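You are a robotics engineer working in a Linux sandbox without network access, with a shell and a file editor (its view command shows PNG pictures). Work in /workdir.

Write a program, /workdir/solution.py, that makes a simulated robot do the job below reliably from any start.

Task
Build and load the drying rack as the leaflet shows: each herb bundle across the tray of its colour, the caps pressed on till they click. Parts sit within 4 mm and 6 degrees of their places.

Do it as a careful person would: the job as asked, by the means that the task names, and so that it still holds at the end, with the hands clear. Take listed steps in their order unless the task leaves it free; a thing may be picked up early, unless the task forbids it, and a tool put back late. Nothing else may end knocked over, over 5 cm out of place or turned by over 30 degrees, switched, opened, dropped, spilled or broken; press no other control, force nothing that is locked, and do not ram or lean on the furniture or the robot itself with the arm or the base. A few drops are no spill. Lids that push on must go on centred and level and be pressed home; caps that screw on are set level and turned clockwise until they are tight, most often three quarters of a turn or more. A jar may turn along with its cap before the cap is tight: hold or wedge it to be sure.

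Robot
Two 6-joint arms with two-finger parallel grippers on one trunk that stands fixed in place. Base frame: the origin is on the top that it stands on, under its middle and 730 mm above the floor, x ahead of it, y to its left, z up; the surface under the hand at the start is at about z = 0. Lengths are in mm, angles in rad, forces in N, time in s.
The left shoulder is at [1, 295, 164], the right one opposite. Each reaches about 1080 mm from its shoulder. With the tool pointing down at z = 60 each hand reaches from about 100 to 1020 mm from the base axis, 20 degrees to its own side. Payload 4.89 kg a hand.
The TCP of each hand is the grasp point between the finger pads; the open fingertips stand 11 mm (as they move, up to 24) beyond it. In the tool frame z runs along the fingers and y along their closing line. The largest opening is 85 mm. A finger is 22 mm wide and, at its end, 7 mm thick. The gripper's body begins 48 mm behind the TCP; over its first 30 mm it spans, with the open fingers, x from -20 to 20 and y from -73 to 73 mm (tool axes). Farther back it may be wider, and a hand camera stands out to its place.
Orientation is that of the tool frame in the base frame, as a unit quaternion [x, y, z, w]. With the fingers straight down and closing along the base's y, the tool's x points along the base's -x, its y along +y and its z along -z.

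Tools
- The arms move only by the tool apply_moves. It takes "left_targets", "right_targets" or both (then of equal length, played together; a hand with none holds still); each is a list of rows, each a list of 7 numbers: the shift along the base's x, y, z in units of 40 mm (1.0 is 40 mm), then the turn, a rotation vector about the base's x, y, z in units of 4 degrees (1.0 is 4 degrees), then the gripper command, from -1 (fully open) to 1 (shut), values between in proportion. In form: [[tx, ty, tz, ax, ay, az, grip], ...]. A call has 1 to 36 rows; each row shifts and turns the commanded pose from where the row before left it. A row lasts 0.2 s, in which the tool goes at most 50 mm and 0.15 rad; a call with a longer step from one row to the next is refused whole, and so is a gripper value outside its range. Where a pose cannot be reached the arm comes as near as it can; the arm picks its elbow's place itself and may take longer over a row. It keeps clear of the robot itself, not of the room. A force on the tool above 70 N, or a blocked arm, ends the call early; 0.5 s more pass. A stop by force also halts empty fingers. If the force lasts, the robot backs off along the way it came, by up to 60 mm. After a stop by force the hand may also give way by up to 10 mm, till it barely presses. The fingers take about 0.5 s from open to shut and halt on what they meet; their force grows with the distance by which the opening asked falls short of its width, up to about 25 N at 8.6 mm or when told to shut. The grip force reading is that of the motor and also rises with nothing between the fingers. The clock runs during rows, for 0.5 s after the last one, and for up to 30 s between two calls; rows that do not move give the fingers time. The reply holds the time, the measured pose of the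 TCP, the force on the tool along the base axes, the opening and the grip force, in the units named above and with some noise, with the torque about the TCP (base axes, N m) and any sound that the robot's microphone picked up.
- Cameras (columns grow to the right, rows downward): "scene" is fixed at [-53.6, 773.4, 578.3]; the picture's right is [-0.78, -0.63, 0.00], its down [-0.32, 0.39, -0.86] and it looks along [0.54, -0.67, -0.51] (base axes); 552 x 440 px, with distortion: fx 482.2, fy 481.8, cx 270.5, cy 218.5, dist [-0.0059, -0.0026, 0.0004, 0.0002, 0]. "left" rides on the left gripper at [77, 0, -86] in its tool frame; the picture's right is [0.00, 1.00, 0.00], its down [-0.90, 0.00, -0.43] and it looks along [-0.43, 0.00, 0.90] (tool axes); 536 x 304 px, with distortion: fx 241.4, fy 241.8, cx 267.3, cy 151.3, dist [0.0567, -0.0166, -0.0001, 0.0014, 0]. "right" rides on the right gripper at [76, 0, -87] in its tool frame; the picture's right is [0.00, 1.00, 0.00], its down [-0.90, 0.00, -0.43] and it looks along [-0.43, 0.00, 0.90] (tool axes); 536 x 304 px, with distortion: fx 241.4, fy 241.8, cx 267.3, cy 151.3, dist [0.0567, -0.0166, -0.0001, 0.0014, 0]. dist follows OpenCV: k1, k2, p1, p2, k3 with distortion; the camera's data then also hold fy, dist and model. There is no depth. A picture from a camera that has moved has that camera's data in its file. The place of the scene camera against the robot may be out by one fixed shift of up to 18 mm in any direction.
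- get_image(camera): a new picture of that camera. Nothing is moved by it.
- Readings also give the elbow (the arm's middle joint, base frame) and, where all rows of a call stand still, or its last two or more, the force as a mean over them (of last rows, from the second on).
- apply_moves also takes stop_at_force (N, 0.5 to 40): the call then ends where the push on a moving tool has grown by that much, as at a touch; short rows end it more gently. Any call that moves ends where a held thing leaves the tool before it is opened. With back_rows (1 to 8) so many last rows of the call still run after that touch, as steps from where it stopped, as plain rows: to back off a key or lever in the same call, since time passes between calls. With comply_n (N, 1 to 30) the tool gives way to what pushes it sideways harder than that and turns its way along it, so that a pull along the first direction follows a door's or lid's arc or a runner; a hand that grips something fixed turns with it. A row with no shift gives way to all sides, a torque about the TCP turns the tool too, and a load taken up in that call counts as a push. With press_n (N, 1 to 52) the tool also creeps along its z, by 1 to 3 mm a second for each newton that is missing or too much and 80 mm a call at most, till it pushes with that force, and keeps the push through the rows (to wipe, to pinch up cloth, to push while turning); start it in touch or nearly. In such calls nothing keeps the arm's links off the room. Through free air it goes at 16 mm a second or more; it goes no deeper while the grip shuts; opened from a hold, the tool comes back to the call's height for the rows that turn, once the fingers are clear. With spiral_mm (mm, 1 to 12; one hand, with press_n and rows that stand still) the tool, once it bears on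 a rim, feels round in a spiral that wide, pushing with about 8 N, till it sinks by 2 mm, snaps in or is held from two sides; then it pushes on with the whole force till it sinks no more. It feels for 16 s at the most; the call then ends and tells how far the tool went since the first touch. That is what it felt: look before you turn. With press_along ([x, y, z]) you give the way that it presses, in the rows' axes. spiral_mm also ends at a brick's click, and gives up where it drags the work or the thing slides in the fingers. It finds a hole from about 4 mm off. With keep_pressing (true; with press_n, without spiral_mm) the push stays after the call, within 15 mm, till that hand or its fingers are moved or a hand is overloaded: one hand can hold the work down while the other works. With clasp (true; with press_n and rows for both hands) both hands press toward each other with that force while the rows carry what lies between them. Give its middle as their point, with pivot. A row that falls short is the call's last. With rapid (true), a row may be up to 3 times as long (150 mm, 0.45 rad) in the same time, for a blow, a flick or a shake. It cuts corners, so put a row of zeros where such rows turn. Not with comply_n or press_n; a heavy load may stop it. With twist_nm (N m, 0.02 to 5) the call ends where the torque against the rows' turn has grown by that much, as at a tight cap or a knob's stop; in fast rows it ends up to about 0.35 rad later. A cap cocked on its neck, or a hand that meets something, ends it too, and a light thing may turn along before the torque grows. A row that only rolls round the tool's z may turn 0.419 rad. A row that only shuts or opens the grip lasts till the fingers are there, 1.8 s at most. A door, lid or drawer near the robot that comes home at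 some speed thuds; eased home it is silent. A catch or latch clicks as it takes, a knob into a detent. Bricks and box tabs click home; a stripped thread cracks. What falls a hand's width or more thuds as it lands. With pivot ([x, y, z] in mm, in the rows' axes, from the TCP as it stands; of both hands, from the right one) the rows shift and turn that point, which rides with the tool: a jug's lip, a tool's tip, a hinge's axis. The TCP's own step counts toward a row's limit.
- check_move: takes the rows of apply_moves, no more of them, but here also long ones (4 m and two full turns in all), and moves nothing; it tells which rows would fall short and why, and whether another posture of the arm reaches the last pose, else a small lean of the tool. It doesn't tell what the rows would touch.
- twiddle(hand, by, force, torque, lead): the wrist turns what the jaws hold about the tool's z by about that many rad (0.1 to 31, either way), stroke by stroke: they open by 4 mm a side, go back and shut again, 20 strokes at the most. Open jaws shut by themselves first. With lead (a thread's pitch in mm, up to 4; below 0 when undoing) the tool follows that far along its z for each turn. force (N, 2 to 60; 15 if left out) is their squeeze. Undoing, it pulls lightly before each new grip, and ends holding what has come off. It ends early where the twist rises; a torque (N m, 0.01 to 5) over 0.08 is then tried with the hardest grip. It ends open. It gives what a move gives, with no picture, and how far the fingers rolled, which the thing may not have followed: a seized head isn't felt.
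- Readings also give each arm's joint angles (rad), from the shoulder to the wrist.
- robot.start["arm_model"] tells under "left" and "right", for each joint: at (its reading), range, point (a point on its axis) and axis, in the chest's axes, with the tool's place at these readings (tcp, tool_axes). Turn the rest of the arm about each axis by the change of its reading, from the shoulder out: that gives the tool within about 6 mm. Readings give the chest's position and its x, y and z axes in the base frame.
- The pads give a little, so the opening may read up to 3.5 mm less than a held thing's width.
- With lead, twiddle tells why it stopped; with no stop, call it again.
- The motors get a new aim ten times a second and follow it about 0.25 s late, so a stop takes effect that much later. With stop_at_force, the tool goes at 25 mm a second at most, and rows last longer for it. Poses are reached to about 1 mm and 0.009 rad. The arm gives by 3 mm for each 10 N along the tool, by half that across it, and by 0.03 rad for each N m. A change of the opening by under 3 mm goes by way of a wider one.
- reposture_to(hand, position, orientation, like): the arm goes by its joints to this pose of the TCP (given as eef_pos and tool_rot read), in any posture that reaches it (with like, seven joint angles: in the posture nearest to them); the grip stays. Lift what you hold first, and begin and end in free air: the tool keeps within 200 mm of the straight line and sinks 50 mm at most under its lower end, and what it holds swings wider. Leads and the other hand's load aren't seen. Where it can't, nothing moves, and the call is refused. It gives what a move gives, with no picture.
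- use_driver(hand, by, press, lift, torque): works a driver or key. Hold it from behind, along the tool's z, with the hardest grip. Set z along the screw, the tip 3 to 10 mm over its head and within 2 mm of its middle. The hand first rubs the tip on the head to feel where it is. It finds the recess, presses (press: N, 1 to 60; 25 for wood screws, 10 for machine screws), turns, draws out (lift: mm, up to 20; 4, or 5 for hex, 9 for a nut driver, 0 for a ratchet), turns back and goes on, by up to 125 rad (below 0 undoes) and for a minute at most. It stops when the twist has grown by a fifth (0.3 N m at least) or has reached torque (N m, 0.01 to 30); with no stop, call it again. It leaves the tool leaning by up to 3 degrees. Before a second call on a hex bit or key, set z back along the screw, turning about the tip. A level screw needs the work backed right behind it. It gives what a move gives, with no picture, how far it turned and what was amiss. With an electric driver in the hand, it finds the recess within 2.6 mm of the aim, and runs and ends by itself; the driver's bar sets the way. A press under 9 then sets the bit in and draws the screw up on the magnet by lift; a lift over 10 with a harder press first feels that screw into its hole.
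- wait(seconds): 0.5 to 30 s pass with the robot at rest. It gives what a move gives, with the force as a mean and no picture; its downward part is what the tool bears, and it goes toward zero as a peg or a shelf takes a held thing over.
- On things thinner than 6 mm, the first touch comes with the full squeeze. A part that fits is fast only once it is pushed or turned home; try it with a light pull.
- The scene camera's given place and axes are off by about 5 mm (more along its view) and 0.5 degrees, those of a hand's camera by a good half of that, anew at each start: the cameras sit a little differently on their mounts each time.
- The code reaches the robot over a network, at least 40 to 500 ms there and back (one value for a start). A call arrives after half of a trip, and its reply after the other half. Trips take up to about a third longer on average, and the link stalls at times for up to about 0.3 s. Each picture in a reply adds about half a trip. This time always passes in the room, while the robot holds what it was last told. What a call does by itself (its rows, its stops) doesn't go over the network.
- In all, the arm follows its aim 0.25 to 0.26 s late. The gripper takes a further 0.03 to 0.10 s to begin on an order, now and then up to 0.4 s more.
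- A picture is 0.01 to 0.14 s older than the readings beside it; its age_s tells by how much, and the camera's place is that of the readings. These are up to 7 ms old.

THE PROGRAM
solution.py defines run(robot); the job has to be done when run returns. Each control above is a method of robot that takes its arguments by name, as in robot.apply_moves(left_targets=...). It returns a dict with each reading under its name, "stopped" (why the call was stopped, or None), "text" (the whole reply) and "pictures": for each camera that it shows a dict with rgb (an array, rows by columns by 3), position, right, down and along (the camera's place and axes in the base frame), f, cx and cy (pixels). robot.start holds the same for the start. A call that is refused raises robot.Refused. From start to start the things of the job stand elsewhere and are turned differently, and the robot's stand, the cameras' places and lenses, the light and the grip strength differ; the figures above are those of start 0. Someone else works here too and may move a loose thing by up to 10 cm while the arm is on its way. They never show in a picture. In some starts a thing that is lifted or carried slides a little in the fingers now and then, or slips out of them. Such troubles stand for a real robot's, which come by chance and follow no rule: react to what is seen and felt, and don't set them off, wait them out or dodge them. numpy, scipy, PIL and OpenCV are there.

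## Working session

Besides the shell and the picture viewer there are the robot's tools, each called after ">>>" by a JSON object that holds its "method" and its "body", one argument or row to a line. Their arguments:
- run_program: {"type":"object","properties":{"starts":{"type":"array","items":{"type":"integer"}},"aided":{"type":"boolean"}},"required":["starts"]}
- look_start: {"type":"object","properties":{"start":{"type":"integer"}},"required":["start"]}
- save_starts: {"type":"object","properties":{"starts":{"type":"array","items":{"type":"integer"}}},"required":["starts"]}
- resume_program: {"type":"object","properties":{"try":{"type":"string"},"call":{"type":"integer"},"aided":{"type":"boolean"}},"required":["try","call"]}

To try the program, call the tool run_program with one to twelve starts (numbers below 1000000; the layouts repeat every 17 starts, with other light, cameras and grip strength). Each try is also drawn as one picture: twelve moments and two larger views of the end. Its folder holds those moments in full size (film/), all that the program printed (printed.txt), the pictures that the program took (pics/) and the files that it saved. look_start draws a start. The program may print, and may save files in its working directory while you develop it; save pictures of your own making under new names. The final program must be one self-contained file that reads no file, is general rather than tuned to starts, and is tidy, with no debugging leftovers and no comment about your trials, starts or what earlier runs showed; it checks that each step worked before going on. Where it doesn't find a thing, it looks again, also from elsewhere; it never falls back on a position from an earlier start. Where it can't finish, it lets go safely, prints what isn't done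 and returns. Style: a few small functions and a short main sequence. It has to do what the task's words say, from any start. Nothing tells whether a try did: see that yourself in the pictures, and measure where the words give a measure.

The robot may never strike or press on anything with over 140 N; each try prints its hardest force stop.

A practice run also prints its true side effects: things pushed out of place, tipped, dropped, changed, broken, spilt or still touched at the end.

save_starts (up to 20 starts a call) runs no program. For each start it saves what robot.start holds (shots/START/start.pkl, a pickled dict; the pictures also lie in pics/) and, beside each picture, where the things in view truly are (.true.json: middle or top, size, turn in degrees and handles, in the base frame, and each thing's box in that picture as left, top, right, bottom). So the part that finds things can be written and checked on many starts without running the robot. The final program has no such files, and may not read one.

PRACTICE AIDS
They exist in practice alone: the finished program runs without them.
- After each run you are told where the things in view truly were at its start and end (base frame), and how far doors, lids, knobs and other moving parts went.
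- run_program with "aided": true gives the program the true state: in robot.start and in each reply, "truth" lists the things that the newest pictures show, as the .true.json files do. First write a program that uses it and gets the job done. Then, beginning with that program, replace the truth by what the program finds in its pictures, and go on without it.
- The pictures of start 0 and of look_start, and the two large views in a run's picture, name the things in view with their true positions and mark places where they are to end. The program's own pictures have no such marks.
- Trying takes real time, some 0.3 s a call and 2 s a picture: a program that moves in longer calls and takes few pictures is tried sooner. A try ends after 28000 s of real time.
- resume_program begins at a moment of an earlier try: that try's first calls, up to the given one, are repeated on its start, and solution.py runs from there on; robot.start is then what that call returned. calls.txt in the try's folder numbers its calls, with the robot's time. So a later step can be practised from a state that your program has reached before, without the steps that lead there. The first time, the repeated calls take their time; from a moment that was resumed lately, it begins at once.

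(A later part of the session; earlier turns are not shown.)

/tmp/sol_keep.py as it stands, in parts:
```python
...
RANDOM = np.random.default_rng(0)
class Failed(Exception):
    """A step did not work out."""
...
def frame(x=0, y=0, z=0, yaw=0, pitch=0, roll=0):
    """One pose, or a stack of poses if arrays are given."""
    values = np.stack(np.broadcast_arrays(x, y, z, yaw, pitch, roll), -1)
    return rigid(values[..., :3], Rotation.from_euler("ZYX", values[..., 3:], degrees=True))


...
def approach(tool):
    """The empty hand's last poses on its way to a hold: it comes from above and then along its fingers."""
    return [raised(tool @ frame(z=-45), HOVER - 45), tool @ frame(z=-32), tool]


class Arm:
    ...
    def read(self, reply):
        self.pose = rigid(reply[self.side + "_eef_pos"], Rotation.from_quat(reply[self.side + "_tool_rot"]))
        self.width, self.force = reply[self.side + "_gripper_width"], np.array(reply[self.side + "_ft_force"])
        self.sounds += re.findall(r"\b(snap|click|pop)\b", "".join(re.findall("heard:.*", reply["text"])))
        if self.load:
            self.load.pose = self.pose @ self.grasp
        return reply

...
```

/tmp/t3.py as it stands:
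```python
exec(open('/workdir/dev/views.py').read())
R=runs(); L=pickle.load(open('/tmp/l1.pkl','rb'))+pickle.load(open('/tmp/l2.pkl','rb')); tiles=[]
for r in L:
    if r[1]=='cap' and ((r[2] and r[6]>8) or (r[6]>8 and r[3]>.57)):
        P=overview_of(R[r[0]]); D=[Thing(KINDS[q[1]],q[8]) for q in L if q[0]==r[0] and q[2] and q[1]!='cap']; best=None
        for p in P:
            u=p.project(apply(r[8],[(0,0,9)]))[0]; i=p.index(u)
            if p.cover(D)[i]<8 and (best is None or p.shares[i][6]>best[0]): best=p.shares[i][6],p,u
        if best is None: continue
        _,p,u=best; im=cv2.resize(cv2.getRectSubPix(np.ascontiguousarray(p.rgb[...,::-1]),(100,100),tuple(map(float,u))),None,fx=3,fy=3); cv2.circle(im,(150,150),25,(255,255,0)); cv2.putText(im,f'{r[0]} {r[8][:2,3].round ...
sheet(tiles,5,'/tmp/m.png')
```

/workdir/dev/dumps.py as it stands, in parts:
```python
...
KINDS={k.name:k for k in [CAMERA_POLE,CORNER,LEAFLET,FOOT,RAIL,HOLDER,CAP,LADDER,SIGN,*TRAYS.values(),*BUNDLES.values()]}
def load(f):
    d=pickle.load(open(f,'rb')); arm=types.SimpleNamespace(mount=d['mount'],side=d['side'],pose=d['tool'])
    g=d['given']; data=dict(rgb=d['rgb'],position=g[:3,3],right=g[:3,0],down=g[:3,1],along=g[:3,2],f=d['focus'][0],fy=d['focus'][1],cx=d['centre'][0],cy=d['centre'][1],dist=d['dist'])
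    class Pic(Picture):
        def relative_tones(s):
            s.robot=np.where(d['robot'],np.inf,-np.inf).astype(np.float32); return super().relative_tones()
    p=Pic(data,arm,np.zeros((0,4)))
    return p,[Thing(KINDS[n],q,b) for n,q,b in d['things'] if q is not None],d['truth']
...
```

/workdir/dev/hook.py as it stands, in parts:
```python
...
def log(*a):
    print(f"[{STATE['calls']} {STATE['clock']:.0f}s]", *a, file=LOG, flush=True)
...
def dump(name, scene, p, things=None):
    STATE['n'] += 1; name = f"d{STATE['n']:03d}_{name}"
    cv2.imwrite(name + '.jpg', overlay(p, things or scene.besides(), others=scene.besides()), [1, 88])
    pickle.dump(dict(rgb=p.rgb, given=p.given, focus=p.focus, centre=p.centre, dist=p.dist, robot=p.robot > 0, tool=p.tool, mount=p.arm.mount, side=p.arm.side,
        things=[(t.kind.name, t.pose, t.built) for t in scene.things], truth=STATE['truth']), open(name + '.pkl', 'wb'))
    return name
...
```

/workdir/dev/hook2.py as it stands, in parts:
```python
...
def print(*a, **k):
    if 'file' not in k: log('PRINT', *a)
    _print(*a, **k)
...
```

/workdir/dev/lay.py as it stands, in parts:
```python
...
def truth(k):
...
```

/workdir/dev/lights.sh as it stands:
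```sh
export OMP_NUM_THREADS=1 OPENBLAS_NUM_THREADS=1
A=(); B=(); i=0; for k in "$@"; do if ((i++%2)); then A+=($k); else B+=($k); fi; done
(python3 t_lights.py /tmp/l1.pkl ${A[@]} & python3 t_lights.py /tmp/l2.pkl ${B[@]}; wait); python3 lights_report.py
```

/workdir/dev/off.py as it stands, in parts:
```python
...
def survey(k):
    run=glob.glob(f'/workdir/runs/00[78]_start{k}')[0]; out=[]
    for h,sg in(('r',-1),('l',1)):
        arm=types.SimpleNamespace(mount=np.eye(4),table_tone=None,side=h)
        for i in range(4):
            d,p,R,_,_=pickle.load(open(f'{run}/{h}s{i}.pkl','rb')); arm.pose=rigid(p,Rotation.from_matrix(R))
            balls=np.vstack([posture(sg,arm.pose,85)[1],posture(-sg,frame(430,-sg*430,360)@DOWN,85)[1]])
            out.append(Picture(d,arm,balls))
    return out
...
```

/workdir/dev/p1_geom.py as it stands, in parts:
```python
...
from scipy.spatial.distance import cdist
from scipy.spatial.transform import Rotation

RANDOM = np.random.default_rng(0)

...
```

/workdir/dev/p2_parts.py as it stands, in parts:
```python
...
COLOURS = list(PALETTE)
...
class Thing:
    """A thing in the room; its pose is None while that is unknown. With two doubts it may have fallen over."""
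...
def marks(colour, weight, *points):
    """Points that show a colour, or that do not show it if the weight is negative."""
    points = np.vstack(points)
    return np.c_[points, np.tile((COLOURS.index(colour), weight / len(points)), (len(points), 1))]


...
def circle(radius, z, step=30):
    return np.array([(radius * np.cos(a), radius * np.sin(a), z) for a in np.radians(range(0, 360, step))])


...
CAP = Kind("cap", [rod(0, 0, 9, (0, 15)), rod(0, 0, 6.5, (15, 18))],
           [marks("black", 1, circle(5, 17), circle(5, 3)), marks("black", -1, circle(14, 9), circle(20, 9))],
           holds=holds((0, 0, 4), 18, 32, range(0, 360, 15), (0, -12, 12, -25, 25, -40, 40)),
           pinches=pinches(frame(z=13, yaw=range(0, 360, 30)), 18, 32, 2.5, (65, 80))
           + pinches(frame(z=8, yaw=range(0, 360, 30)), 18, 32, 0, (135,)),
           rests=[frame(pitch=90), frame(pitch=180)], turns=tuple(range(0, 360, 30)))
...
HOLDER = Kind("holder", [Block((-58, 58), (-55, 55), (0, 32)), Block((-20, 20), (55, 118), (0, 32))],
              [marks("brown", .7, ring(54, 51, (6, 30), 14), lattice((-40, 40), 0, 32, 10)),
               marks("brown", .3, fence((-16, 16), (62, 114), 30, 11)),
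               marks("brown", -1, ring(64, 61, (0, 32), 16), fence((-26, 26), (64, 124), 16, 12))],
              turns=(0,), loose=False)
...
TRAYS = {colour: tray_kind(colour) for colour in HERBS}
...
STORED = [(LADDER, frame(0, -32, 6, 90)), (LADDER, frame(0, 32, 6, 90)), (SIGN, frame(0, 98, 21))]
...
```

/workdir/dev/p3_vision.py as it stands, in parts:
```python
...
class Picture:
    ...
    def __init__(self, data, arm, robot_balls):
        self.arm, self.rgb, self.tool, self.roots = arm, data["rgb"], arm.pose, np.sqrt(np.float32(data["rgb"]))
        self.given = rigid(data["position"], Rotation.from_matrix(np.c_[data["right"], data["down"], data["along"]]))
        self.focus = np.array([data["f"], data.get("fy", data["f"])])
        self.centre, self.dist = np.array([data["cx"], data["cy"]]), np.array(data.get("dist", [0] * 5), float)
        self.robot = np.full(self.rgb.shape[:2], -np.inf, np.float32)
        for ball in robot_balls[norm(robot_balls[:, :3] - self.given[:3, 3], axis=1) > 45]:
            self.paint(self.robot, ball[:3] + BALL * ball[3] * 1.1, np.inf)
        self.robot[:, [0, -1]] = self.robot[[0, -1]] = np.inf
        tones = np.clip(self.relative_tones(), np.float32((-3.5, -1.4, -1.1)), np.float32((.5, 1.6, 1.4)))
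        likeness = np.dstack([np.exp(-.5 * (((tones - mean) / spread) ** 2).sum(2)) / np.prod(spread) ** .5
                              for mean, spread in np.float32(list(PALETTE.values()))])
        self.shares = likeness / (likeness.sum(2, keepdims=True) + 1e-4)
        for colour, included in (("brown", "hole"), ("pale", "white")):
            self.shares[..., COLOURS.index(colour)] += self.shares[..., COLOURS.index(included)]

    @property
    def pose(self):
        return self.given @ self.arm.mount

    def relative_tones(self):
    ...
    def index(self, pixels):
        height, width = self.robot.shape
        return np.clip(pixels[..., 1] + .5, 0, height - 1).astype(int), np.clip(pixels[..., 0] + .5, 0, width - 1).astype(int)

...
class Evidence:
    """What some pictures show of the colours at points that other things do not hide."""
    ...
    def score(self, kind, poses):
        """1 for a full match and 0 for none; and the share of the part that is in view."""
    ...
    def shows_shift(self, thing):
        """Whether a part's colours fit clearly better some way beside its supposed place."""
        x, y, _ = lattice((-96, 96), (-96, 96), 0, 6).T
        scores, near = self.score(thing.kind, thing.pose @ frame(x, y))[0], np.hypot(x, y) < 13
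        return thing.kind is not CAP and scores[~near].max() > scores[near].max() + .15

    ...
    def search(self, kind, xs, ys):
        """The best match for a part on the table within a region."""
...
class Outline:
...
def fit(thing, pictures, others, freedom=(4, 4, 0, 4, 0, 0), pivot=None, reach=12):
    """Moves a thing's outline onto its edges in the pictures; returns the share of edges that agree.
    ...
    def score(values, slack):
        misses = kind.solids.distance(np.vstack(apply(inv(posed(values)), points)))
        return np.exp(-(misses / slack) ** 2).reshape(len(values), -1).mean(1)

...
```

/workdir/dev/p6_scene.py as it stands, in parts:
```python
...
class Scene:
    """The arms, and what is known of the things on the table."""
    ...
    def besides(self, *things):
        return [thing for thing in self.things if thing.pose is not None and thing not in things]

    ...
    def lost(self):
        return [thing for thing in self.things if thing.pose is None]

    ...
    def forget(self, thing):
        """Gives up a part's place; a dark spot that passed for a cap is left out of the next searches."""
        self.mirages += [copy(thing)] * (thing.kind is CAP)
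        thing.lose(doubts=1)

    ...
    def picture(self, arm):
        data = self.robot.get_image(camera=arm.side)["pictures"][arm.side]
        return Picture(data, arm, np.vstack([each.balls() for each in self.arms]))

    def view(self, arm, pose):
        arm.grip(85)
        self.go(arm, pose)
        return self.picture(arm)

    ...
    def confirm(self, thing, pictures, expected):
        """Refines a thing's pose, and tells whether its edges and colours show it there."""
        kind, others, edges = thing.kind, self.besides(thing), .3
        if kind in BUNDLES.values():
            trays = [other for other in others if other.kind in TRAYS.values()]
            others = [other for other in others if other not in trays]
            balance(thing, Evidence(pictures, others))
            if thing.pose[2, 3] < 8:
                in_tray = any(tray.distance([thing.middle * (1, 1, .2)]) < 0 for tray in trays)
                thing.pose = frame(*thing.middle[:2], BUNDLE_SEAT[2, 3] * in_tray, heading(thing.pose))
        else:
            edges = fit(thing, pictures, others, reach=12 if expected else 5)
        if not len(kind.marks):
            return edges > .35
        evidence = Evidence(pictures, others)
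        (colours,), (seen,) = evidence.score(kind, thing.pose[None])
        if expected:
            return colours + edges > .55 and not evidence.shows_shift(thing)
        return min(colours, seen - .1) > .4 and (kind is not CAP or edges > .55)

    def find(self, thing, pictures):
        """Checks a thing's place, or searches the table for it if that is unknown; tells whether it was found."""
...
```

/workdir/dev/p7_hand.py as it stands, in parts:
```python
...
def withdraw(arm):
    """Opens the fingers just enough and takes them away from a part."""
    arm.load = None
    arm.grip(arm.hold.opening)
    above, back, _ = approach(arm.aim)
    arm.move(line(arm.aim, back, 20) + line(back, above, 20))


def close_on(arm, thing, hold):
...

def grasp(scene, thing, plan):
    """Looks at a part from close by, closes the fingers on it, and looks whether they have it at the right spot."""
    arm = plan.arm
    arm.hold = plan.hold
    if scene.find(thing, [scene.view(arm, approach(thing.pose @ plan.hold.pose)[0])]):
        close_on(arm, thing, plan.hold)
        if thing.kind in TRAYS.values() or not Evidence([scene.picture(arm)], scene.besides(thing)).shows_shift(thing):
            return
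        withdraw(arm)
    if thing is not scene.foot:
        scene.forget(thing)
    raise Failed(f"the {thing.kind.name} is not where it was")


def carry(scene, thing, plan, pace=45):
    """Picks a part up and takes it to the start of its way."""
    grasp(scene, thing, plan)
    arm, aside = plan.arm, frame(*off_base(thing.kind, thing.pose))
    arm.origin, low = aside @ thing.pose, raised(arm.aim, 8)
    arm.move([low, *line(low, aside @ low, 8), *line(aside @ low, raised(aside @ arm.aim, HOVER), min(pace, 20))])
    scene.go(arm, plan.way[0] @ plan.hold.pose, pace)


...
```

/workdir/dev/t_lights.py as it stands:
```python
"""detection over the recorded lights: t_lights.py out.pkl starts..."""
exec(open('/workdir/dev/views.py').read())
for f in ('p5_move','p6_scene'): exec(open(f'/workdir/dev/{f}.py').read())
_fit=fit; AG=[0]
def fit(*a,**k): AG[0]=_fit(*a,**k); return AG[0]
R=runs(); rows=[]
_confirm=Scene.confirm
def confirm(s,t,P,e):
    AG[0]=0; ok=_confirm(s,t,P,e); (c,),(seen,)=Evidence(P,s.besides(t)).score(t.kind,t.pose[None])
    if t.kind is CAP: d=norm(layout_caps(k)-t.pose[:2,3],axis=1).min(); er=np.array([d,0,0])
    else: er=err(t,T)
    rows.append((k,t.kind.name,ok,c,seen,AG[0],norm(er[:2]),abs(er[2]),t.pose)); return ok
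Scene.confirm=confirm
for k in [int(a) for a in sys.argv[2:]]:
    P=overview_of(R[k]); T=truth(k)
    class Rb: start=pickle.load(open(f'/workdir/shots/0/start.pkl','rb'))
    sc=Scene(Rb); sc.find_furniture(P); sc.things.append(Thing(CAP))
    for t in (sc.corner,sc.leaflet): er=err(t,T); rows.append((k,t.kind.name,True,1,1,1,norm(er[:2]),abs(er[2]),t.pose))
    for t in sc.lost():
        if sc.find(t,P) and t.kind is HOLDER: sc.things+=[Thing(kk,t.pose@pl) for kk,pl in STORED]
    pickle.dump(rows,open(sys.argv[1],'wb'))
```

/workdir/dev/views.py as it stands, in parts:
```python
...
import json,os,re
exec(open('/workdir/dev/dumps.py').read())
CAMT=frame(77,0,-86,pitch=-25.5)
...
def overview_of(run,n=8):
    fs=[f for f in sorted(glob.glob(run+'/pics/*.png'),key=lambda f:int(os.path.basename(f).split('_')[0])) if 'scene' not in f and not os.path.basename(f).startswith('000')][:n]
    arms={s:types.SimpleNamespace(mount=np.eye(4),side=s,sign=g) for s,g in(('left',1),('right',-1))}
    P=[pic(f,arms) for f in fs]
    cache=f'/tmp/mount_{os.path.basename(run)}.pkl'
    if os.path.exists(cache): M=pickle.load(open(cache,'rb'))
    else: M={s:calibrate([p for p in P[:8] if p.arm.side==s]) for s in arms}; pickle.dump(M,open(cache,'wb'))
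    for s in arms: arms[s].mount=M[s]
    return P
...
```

View /tmp/m.png

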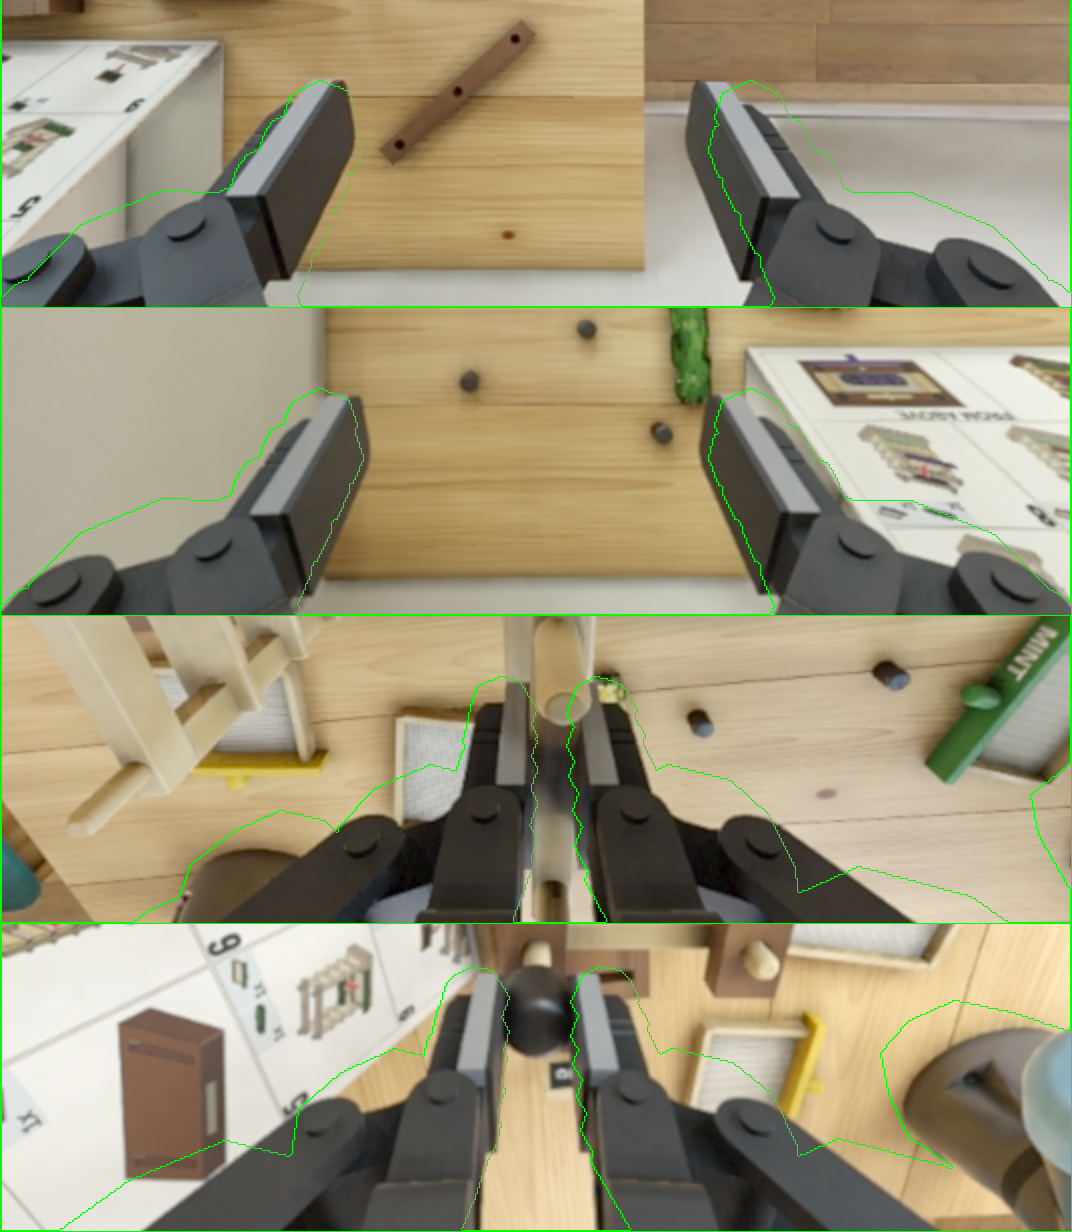

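```bash
cd /workdir/dev; export OMP_NUM_THREADS=1 OPENBLAS_NUM_THREADS=1; python3 - <<'E'
def sub(f,a,b):
    s=open(f).read(); assert s.count(a)==1,(f,a,s.count(a)); open(f,'w').write(s.replace(a,b))
sub('p3_vision.py','BALL * ball[3] * 1.1, np.inf)','BALL * (1.1 * ball[3] + 5 * (arm.width > 80)), np.inf)')
sub('p3_vision.py','''            self.shares[..., COLOURS.index(colour)] += self.shares[..., COLOURS.index(included)]
''','''            self.shares[..., COLOURS.index(colour)] += self.shares[..., COLOURS.index(included)]
        # Black is glossy and takes on the hue of the light: all that is dark and near grey counts.
        bright, red, blue = cv2.split(tones)
        margins = (-.3 - bright) / .1, (.32 - abs(red - .04)) / .04, (blue - .13) / .04
        self.shares[..., COLOURS.index("black")] = expit(np.min(margins, 0))
''')
sub('p1_geom.py','from scipy.spatial.transform import Rotation\n','from scipy.spatial.transform import Rotation\nfrom scipy.special import expit\n')
sub('views.py','side=s,sign=g','side=s,sign=g,width=85')
sub('dumps.py',"side=d['side'],","side=d['side'],width=0,")
sub('off.py',"table_tone=None,","width=85,")
E
cat > t_caps.py <<'E'
"""caps only, the rest from the last t_lights"""
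exec(open('/workdir/dev/t_lights.py').read().split('for k in [int')[0])
L=pickle.load(open('/tmp/L.pkl','rb'))
for k in [int(a) for a in sys.argv[2:]]:
    P=overview_of(R[k]); T=truth(k)
    class Rb: start=pickle.load(open(f'/workdir/shots/0/start.pkl','rb'))
    sc=Scene(Rb); D=[Thing(KINDS[q[1]],q[8]) for q in L if q[0]==k and q[2] and q[1]!='cap']; sc.corner=D[0]
    h=next(t for t in D if t.kind is HOLDER); sc.things=[sc.things[0],*D,*[Thing(kk,h.pose@pl) for kk,pl in STORED],*[Thing(CAP) for _ in range(5)]]
    for t in sc.lost(): sc.find(t,P)
    pickle.dump(rows,open(sys.argv[1],'wb'))
E
python3 -c "
import pickle; pickle.dump(pickle.load(open('/tmp/l1.pkl','rb'))+pickle.load(open('/tmp/l2.pkl','rb')),open('/tmp/L.pkl','wb'))"
sed 's/t_lights/t_caps/g' lights.sh > caps.sh; echo "0 1 2 3 4 5 6 7 8 9 10 11 12 13 14 15 16 17 18 19 21 23 25 27 28 30 31 32 33 34 37 38 39 40 41 43 44 45 46 47 48 55" > K.txt; time bash caps.sh $(cat K.txt)
```

```text
cap                found 168/168 col [0.43 0.5  0.67] seen 1.00 edges [0.63 0.67 0.82] err 3.3 0.0 worst [45 48 10]
     false: best by colour  [0.46 1.   0.23] [0.45 1.   0.14] [0.44 0.96 0.34] [0.43 1.   0.21] [0.43 1.   0.24]  by edges [0.24 0.38 0.69] [0.02 0.38 0.68] [0.1  0.25 0.67] [0.06 0.17 0.66]
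real	1m28.156s
user	2m47.526s
sys	0m1.012s
```

```bash
cd /workdir/dev; export OMP_NUM_THREADS=1 OPENBLAS_NUM_THREADS=1; python3 - <<'E'
def sub(f,a,b):
    s=open(f).read(); assert s.count(a)==1,(f,a,s.count(a)); open(f,'w').write(s.replace(a,b))
sub('p2_parts.py','marks("black", 1, circle(5, 17), circle(5, 3)), marks("black", -1, circle(14, 9), circle(20, 9))','marks("black", 1, circle(4, 17), circle(4, 5)), marks("black", -1, circle(16, 9), circle(22, 9))')
E
bash caps.sh $(cat K.txt)
cat > t_close.py <<'E'
"""close-up confirmation of caps: where they are and beside that"""
exec(open('/workdir/dev/views.py').read())
np.set_printoptions(precision=2)
rows=pickle.load(open('/tmp/close.pkl','rb')); A=[]
for r in rows:
    if not r[0].startswith(sys.argv[1]): continue
    p,things,T=load(f'/workdir/runs/{r[0]}/{r[1]}.pkl'); cap=min([t for t in things if t.kind is CAP],key=lambda t:norm(t.pose-r[8])); others=[t for t in things if t is not cap]
    def test(pose):
        c=Thing(CAP,pose); e=fit(c,[p],others); (col,),(seen,)=Evidence([p],others).score(CAP,c.pose[None]); return col,seen,e,norm((c.pose-cap.pose)[:3,3])
    a=test(cap.pose); b=test(frame(*RANDOM.choice([-1,1],2)*RANDOM.uniform(25,40,2))@cap.pose); A.append((*a,*b))
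    if a[0]+a[2]<.95 or b[0]+b[2]>.45: print(r[0],r[1],r[2],r[4],r[5],np.array(a),np.array(b))
print(np.percentile(A,[0,5,50,95,100],axis=0))
E
(python3 t_close.py 01 > /tmp/o1 & python3 t_close.py 02 > /tmp/o2; wait); cat /tmp/o1 /tmp/o2 | head -70
```

```text
cap                found 168/168 col [0.44 0.68 0.84] seen 1.00 edges [0.61 0.67 0.82] err 3.2 0.0 worst [45 10 48]
     ACCEPTED FALSE 5 [  0.68   0.83   0.61 717.62   0.  ]
     ACCEPTED FALSE 9 [  0.5    1.     0.56 156.98   0.  ]
     ACCEPTED FALSE 11 [  0.68   0.96   0.61 533.16   0.  ]
     ACCEPTED FALSE 17 [  0.49   1.     0.58 198.17   0.  ]
     ACCEPTED FALSE 27 [  0.42   0.67   0.57 264.48   0.  ]
     ACCEPTED FALSE 45 [  0.58   0.88   0.55 186.13   0.  ]
     ACCEPTED FALSE 47 [  0.59   1.     0.56 330.04   0.  ]
     ACCEPTED FALSE 10 [  0.58   1.     0.57 351.97   0.  ]
     ACCEPTED FALSE 16 [  0.54   0.88   0.58 481.63   0.  ]
     ACCEPTED FALSE 28 [  0.44   1.     0.59 533.06   0.  ]
     ACCEPTED FALSE 31 [  0.6    1.     0.59 294.29   0.  ]
     ACCEPTED FALSE 44 [  0.54   0.71   0.57 265.69   0.  ]
     false: best by colour  [0.75 1.   0.51] [0.73 0.71 0.49] [0.73 0.79 0.51] [0.72 1.   0.41] [0.7  0.92 0.43]  by edges [0.27 0.42 0.65] [0.2  0.42 0.64] [0.31 0.5  0.59] [0.13 0.29 0.58]
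015_start2 d015_find OK [0.72, 0.75] 0.63 [0.67 0.5  0.64 0.06] [-0.06  0.    0.54 49.57]
015_start21 d009_find OK [0.75, 0.71] 0.66 [0.81 0.62 0.65 0.03] [-0.05  0.04  0.56 39.49]
018_start12 d022_find NO [-0.09, 0.83] 0.13 [-0.11  0.75  0.13  1.51] [-0.03  0.62  0.12 47.92]
018_start14 d001_find NO [0.13, 0.33] 0.6 [0.09 0.12 0.59 0.73] [-0.5   0.    0.   42.89]
018_start14 d017_find NO [-0.02, 0.71] 0.05 [-0.02  0.62  0.05  1.07] [-0.01  0.79  0.06 46.5 ]
019_start14 d001_find OK [0.23, 0.42] 0.57 [0.14 0.17 0.58 0.08] [-0.05  0.29  0.27 51.01]
[[-0.11  0.12  0.05  0.01 -0.5   0.    0.   33.6 ]
 [ 0.57  0.5   0.53  0.01 -0.06  0.04  0.05 36.7 ]
 [ 0.67  0.5   0.69  0.04 -0.02  0.62  0.12 46.42]
 [ 0.84  0.62  0.85  0.11 -0.01  0.76  0.34 54.93]
 [ 0.93  0.88  0.88  1.51 -0.01  0.88  0.56 56.24]]
022_start19 d015_find NO [-0.05, 0.33] 0.18 [-0.1   0.29  0.17  2.37] [-0.5   0.    0.   46.46]
022_start31 d001_find OK [0.32, 0.42] 0.8 [0.12 0.17 0.8  0.03] [-0.07  0.    0.14 46.51]
023_start48 d001_find NO [0.1, 0.42] 0.54 [0.3  0.25 0.54 1.39] [-0.5  0.   0.  48.3]
023_start48 d003_find NO [0.01, 0.42] 0.37 [0.12 0.29 0.37 2.46] [-0.16  0.    0.   46.94]
023_start48 d005_find NO [0.02, 0.29] 0.38 [0.11 0.29 0.37 1.7 ] [-0.08  0.    0.16 38.54]
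023_start48 d007_find NO [-0.01, 0.25] 0.45 [0.11 0.29 0.48 1.35] [-0.5   0.    0.   45.48]
023_start48 d009_find NO [0.04, 0.25] 0.43 [-0.12  0.12  0.44  1.8 ] [-0.5   0.    0.   46.83]
023_start48 d011_find OK [0.05, 0.42] 0.5 [-0.02  0.29  0.49  0.09] [-0.24  0.    0.   38.97]
023_start48 d013_find NO [0.01, 0.25] 0.43 [0.05 0.29 0.44 1.73] [-0.5   0.    0.   49.59]
023_start48 d019_find NO [0.15, 0.29] 0.49 [0.05 0.29 0.49 2.08] [-0.16  0.    0.   42.68]
[[-0.12  0.12  0.17  0.   -0.5   0.    0.   33.81]
 [ 0.11  0.29  0.48  0.01 -0.24  0.    0.   36.43]
 [ 0.67  0.5   0.73  0.04 -0.03  0.5   0.15 45.4 ]
 [ 0.84  0.62  0.87  1.7  -0.01  0.75  0.35 53.76]
 [ 0.9   0.79  0.9   2.46  0.01  0.79  0.38 57.39]]
```

```bash
cd /workdir/dev; export OMP_NUM_THREADS=1 OPENBLAS_NUM_THREADS=1; sed -i "s#^R=runs(); L=.*; tiles=\[\]#R=runs(); M=pickle.load(open('/tmp/l1.pkl','rb'))+pickle.load(open('/tmp/l2.pkl','rb')); L=pickle.load(open('/tmp/L.pkl','rb')); tiles=[]#; s#^for r in L:#for r in M:#; s#r\[3\]>.57#r[3]>.7#" /tmp/t3.py; python3 /tmp/t3.py
```

```text
(no output)
```

View /tmp/m.png

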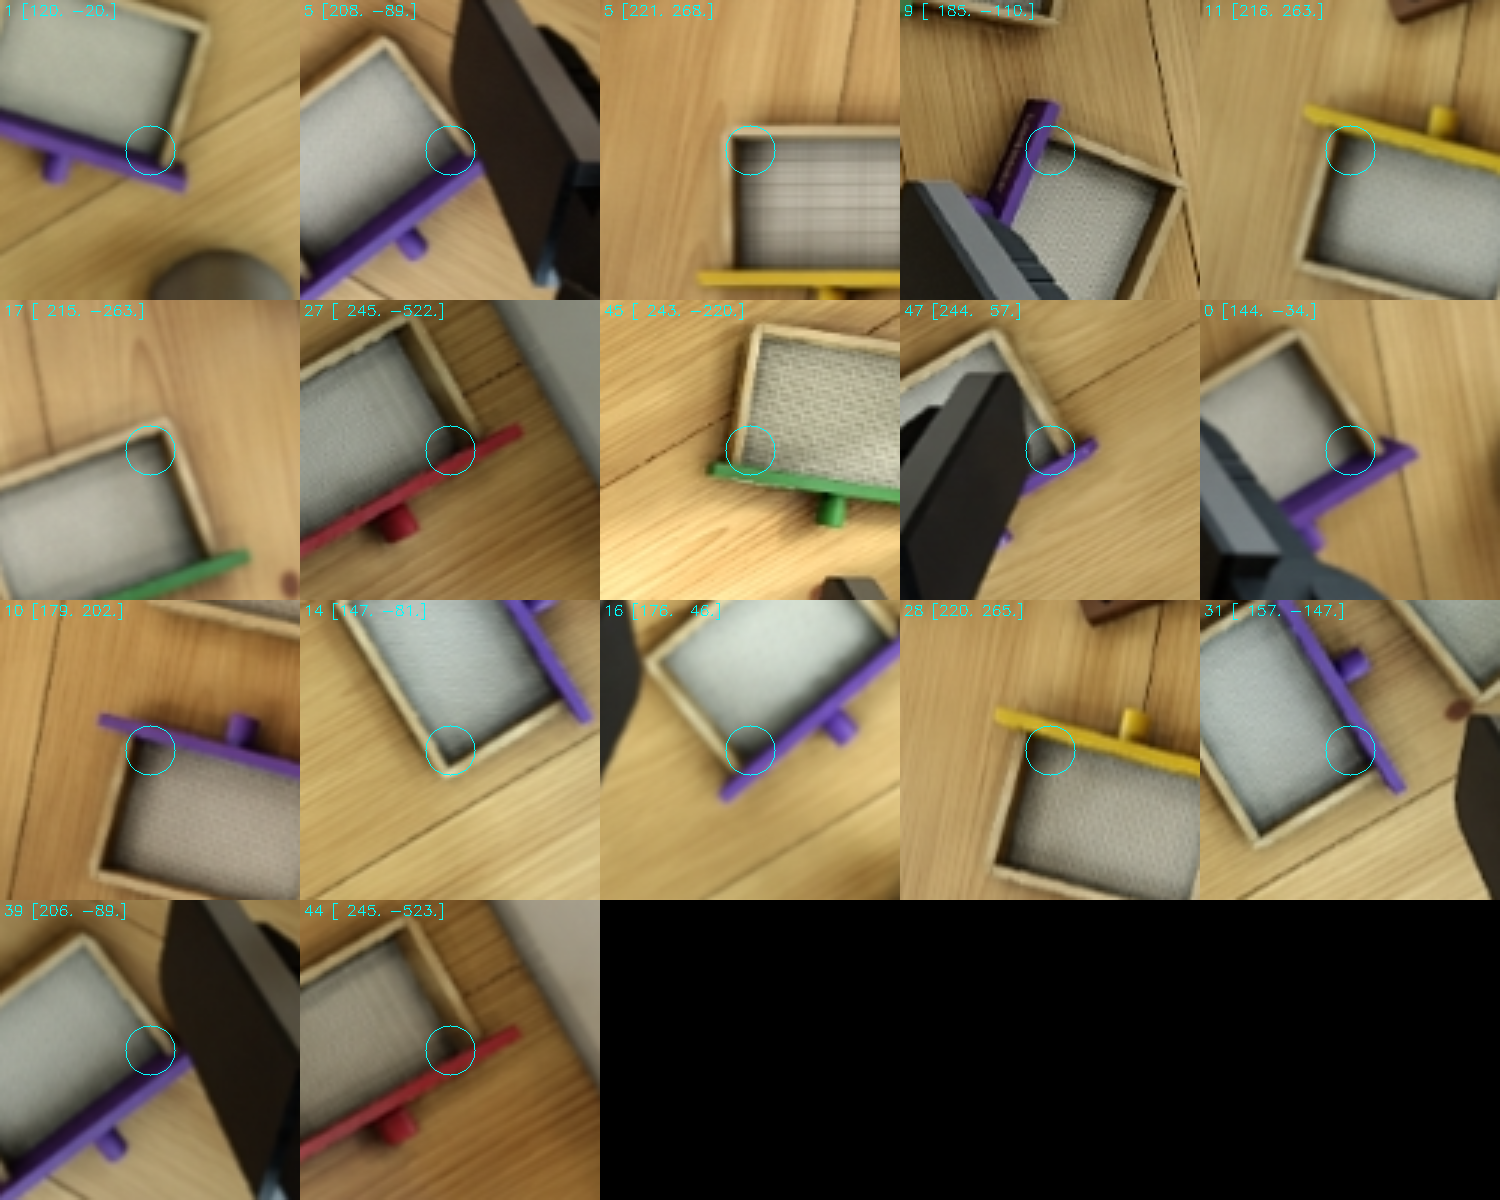

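```bash
cd /workdir/dev; export OMP_NUM_THREADS=1 OPENBLAS_NUM_THREADS=1; sed -i 's/circle(4, 17), circle(4, 5))/circle(4, 17), circle(4, 3))/' p2_parts.py; bash caps.sh $(cat K.txt); python3 - <<'E'
import pickle,numpy as np
R=pickle.load(open('/tmp/l1.pkl','rb'))+pickle.load(open('/tmp/l2.pkl','rb'))
for r in sorted([r for r in R if r[6]<8],key=lambda r:r[3])[:6]: print(r[0],np.round(r[3:7],2),r[8][:2,3].round())
for r in sorted([r for r in R if r[6]>8],key=lambda r:-min(r[3],r[4]-.1)-r[5])[:6]: print('F',r[0],np.round(r[3:7],2),r[8][:2,3].round())
E
```

```text
cap                found 167/168 col [0.39 0.64 0.81] seen 1.00 edges [0.62 0.67 0.83] err 3.3 0.0 worst [45 45 11]
     rejected true 45 [0.39 1.   0.96 3.04 0.  ]
     rejected true 45 [0.39 1.   0.96 3.02 0.  ]
     false: best by colour  [0.54 1.   0.15] [0.53 0.67 0.38] [0.5  0.92 0.36] [0.48 1.   0.23] [0.48 0.5  0.38]  by edges [0.42 0.5  0.71] [0.09 0.17 0.69] [0.21 0.29 0.67] [0.04 0.17 0.66]
45 [0.39 1.   0.96 3.02] [ 206. -400.]
45 [0.39 1.   0.96 3.04] [ 206. -400.]
11 [0.57 1.   0.87 0.45] [ 204. -402.]
10 [0.58 1.   0.83 1.42] [477. -79.]
48 [0.61 1.   0.8  0.5 ] [ 447. -200.]
10 [0.62 1.   0.8  1.61] [480.  18.]
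F 28 [ 0.42  0.5   0.71 62.93] [ 229. -344.]
F 34 [4.0000e-01 5.0000e-01 6.4000e-01 4.7446e+02] [196. 357.]
F 11 [4.2000e-01 4.6000e-01 6.1000e-01 5.3324e+02] [216. 263.]
F 46 [  0.4    0.5    0.54 276.1 ] [180. 126.]
F 48 [3.000e-01 5.000e-01 6.400e-01 3.586e+02] [136. 230.]
F 28 [4.0000e-01 4.6000e-01 5.7000e-01 4.2554e+02] [192. 112.]
```

```bash
cd /workdir/dev; export OMP_NUM_THREADS=1 OPENBLAS_NUM_THREADS=1; python3 - <<'E'
def sub(f,a,b):
    s=open(f).read(); assert s.count(a)==1,(f,a,s.count(a)); open(f,'w').write(s.replace(a,b))
sub('p6_scene.py','return min(colours, seen - .1) > .4 and (kind is not CAP or edges > .55)','return min(colours, seen - .1) > (1.15 - edges if kind is CAP else .4)')
s=open('p7_hand.py').read(); i=s.index('def grasp('); j=s.index('def carry(')
s=s[:i]+'''def grasp(scene, thing, plan):
    """Looks at a part from close by, closes the fingers on it, and looks whether they have it at the right spot.

    A poor look does not count against a part that was missed before, only to be found again in the same place.
    """
    arm, sure = plan.arm, thing.last_seen is not None and norm(thing.middle - thing.last_seen) < 5
    arm.hold = plan.hold
    if scene.find(thing, [scene.view(arm, approach(thing.pose @ plan.hold.pose)[0])]) or sure:
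        close_on(arm, thing, plan.hold)
        if sure or thing.kind in TRAYS.values() or not Evidence([scene.picture(arm)], scene.besides(thing)).shows_shift(thing):
            return
        withdraw(arm)
    if thing is not scene.foot:
        scene.forget(thing)
    raise Failed(f"the {thing.kind.name} is not where it was")


'''+s[j:]
open('p7_hand.py','w').write(s)
import pickle,numpy as np,glob,re,collections
R=pickle.load(open('/tmp/l1.pkl','rb'))+pickle.load(open('/tmp/l2.pkl','rb'))
print(sorted(round(min(r[3],r[4]-.1)+r[5],2).item() for r in R if r[6]<8)[:10])
D=collections.defaultdict(list)
for f in glob.glob('../runs/02[23]*/log.txt')+glob.glob('../runs/019*/log.txt'):
    for l in open(f):
        m=re.search(r'find (.*?) 1 (OK|NO) (?:\[(.*?), (.*?)\])? ([\d.]+) ',l)
        if m: D[m[1]].append((round(float(m[3] or 0)+(.3 if 'bundle' in m[1] else float(m[5])),2),m[2],f.split('/')[2][2:]))
for k,v in D.items(): print(k,len(v),sorted(v)[:7] if k!='cap' else '')
E
```

```text
[1.35, 1.35, 1.36, 1.37, 1.39, 1.42, 1.42, 1.42, 1.42, 1.42]
cap 140 
foot 17 [(0.36, 'NO', '2_start17'), (1.36, 'OK', '2_start17'), (1.36, 'OK', '2_start17'), (1.41, 'OK', '3_start34'), (1.43, 'OK', '3_start34'), (1.43, 'OK', '9_start16'), (1.5, 'OK', '9_start16')]
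ladder side 67 [(0.43, 'OK', '2_start19'), (0.43, 'OK', '9_start14'), (0.49, 'OK', '9_start14'), (0.49, 'OK', '9_start5'), (0.49, 'OK', '9_start9'), (0.5, 'OK', '3_start37'), (0.51, 'OK', '2_start33')]
top rail 66 [(0.92, 'OK', '2_start28'), (1.36, 'OK', '3_start55'), (1.41, 'OK', '3_start43'), (1.43, 'OK', '3_start55'), (1.43, 'OK', '9_start5'), (1.45, 'OK', '9_start12'), (1.46, 'OK', '3_start46')]
mint bundle 73 [(1.2, 'OK', '9_start7'), (1.21, 'OK', '2_start27'), (1.22, 'OK', '2_start23'), (1.22, 'OK', '2_start27'), (1.22, 'OK', '2_start31'), (1.22, 'OK', '3_start34'), (1.22, 'OK', '3_start40')]
green tray 117 [(-0.01, 'NO', '2_start19'), (0.57, 'OK', '2_start30'), (0.71, 'OK', '3_start47'), (0.79, 'OK', '9_start3'), (0.8, 'OK', '9_start5'), (0.81, 'OK', '9_start5'), (0.84, 'OK', '2_start23')]
yellow tray 110 [(0.79, 'OK', '3_start34'), (0.8, 'OK', '9_start9'), (0.82, 'OK', '2_start17'), (0.82, 'OK', '9_start3'), (0.83, 'OK', '2_start33'), (0.85, 'OK', '3_start41'), (0.85, 'OK', '3_start45')]
chamomile bundle 67 [(0.85, 'OK', '3_start45'), (0.91, 'OK', '3_start34'), (0.94, 'OK', '3_start37'), (0.95, 'OK', '2_start25'), (0.97, 'OK', '2_start17'), (0.98, 'OK', '2_start31'), (0.99, 'OK', '2_start31')]
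red tray 112 [(0.55, 'NO', '2_start30'), (0.71, 'OK', '2_start30'), (0.75, 'OK', '3_start55'), (0.77, 'OK', '3_start44'), (0.78, 'OK', '3_start34'), (0.78, 'OK', '9_start16'), (0.82, 'OK', '2_start38')]
rose bundle 59 [(0.77, 'OK', '9_start6'), (0.8, 'OK', '2_start23'), (0.81, 'OK', '3_start40'), (0.82, 'OK', '3_start47'), (0.82, 'OK', '9_start7'), (0.84, 'OK', '9_start6'), (0.85, 'OK', '2_start38')]
lavender bundle 65 [(0.79, 'OK', '9_start9'), (0.82, 'OK', '3_start55'), (0.83, 'OK', '2_start19'), (0.83, 'OK', '9_start7'), (0.85, 'OK', '9_start7'), (0.87, 'OK', '2_start27'), (0.87, 'OK', '2_start31')]
purple tray 102 [(0.73, 'OK', '2_start38'), (0.74, 'OK', '9_start3'), (0.79, 'OK', '3_start41'), (0.79, 'OK', '3_start44'), (0.81, 'OK', '3_start39'), (0.81, 'OK', '3_start55'), (0.81, 'OK', '9_start5')]
sign 28 [(0.65, 'OK', '2_start19'), (0.75, 'OK', '2_start33'), (0.77, 'OK', '3_start37'), (0.78, 'OK', '9_start9'), (0.79, 'OK', '2_start27'), (0.8, 'OK', '9_start6'), (0.81, 'OK', '3_start41')]
```

```bash
cd /workdir/dev; sed -i 's/1.15 - edges/1.2 - edges/' p6_scene.py; cd ../runs; grep -n "tray 1 \|PRINT" 022_start30/log.txt | cut -c1-170 | head -30; grep "find ladder side 1 OK  0.4" 022_start19/log.txt 019_start14/log.txt | cut -c1-190; python3 - <<'E'
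import cv2,re,numpy as np
fs=[]
for l in open('022_start30/log.txt'):
    m=re.search(r'tray 1 (OK|NO) \[(.*?), (.*?)\] ([\d.]+) .*(d\d+_find)',l)
    if m and float(m[2])+float(m[4])<.6: fs.append('022_start30/'+m[5]+'.jpg')
for r in '022_start19','019_start14':
    for l in open(r+'/log.txt'):
        m=re.search(r'ladder side 1 OK  0.43 .*(d\d+_find)',l)
        if m: fs.append(r+'/'+m[1]+'.jpg')
print(fs); ims=[cv2.resize(cv2.imread(f),(750,425)) for f in fs[:4]]
cv2.imwrite('/tmp/m.png',np.vstack([np.hstack(ims[i:i+2]) for i in (0,2)]))
E
```

```text
84:[273 530s]   find green tray 1 OK [0.94, 1.0] 0.24 [ 202.1 -169.2    0.   138.2] err [0.1 0.8 0. ] yaw 0.2 tilt 0/0 d017_find
92:[325 617s]   find green tray 1 OK [0.61, 0.74] 0.32 [174.9 -59.3   0.  177.7] err [-0.1  0.7  0. ] yaw -0.3 tilt 0/0 d020_find
96:[343 642s]   find green tray 1 OK [0.86, 0.93] 0.42 [173.7 -58.9   0.  177.9] err [-0.3  1.1  0. ] yaw -0.1 tilt 0/0 d021_find
99:[349 652s]   find green tray 1 OK [0.28, 0.93] 0.29 [173.5 -59.4   0.  178.3] err [-0.5  0.6  0. ] yaw 0.3 tilt 0/0 d024_find
113:[425 791s]   find yellow tray 1 OK [0.72, 0.91] 0.38 [240.5 332.2   0.   84.8] err [-0.5  0.2 -0. ] yaw -0.2 tilt 0/0 d029_find
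117:[438 808s]   find yellow tray 1 OK [0.74, 0.92] 0.25 [241.3 332.9   0.   85. ] err [-0.7 -6.1  0. ] yaw 0.0 tilt 0/0 d030_find
121:[455 829s]   find yellow tray 1 OK [0.65, 0.88] 0.27 [241.4 338.3   0.   85.1] err [-0.6 -0.7  0. ] yaw 0.1 tilt 0/0 d033_find
126:[472 850s]   find yellow tray 1 OK [0.67, 0.92] 0.29 [241.5 338.4   0.   84.9] err [-0.5 -0.6  0. ] yaw -0.1 tilt 0/0 d034_find
129:[479 869s]   find yellow tray 1 OK [0.83, 0.92] 0.37 [241.8 338.9   0.   84.9] err [-0.2 -0.1  0. ] yaw -0.1 tilt 0/0 d037_find
138:[527 960s]   find red tray 1 NO [0.37, 0.8] 0.18 [ 238.3 -507.6    0.  -127. ] err [-0.7  0.4  0. ] yaw 0.0 tilt 0/0 d040_find
139:[527 960s] PRINT Trying again: the red tray is not where it was
142:[559 1022s]   find red tray 1 OK [0.61, 0.83] 0.23 [ 238.3 -507.5   -0.  -127.1] err [-0.7  0.5 -0. ] yaw -0.1 tilt 0/0 d042_find
147:[591 1070s]   find red tray 1 OK [0.5, 0.7] 0.21 [ 455.9 -421.7    0.  -138. ] err [-0.1  0.3  0. ] yaw 0.0 tilt 0/0 d044_find
151:[610 1095s]   find red tray 1 OK [0.83, 0.96] 0.33 [ 459.8 -417.3    0.  -138.1] err [-1.2  0.7 -0. ] yaw -0.1 tilt 0/0 d045_find
154:[616 1110s]   find red tray 1 OK [0.88, 0.93] 0.38 [ 460.3 -416.7    0.  -137.9] err [-0.7  1.3 -0. ] yaw 0.1 tilt 0/0 d048_find
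165:[665 1205s]   find purple tray 1 OK [0.66, 0.64] 0.32 [268.2 109.1   0.  -89.7] err [ 0.2  0.1 -0. ] yaw -0.7 tilt 0/0 d052_find
169:[680 1224s]   find purple tray 1 OK [0.91, 0.95] 0.37 [267.2 114.1  -0.  -89.4] err [-0.8  1.1  0. ] yaw -0.4 tilt 0/0 d053_find
172:[688 1245s]   find purple tray 1 OK [0.88, 0.93] 0.43 [268.1 113.6  -0.  -89.3] err [0.1 0.6 0. ] yaw -0.3 tilt 0/0 d056_find
187:[748 1346s] PRINT The rack is built and loaded.
022_start19/log.txt:[64 153s]   find ladder side 1 OK  0.43 [438.6 174.    6.   89. ] err [ 0.6  1.  -0.5] yaw -1.0 tilt 0/0 d001_find
019_start14/log.txt:[79 160s]   find ladder side 1 OK  0.49 [438.   73.1   6.   90. ] err [-0.   0.1 -0.5] yaw 0.0 tilt 0/0 d002_find
019_start14/log.txt:[108 197s]   find ladder side 1 OK  0.43 [437.6 137.5   6.   89.7] err [-0.4  0.5 -0.5] yaw -0.3 tilt 0/0 d004_find
['022_start30/d024_find.jpg', '022_start30/d040_find.jpg', '022_start19/d001_find.jpg', '019_start14/d004_find.jpg']
```

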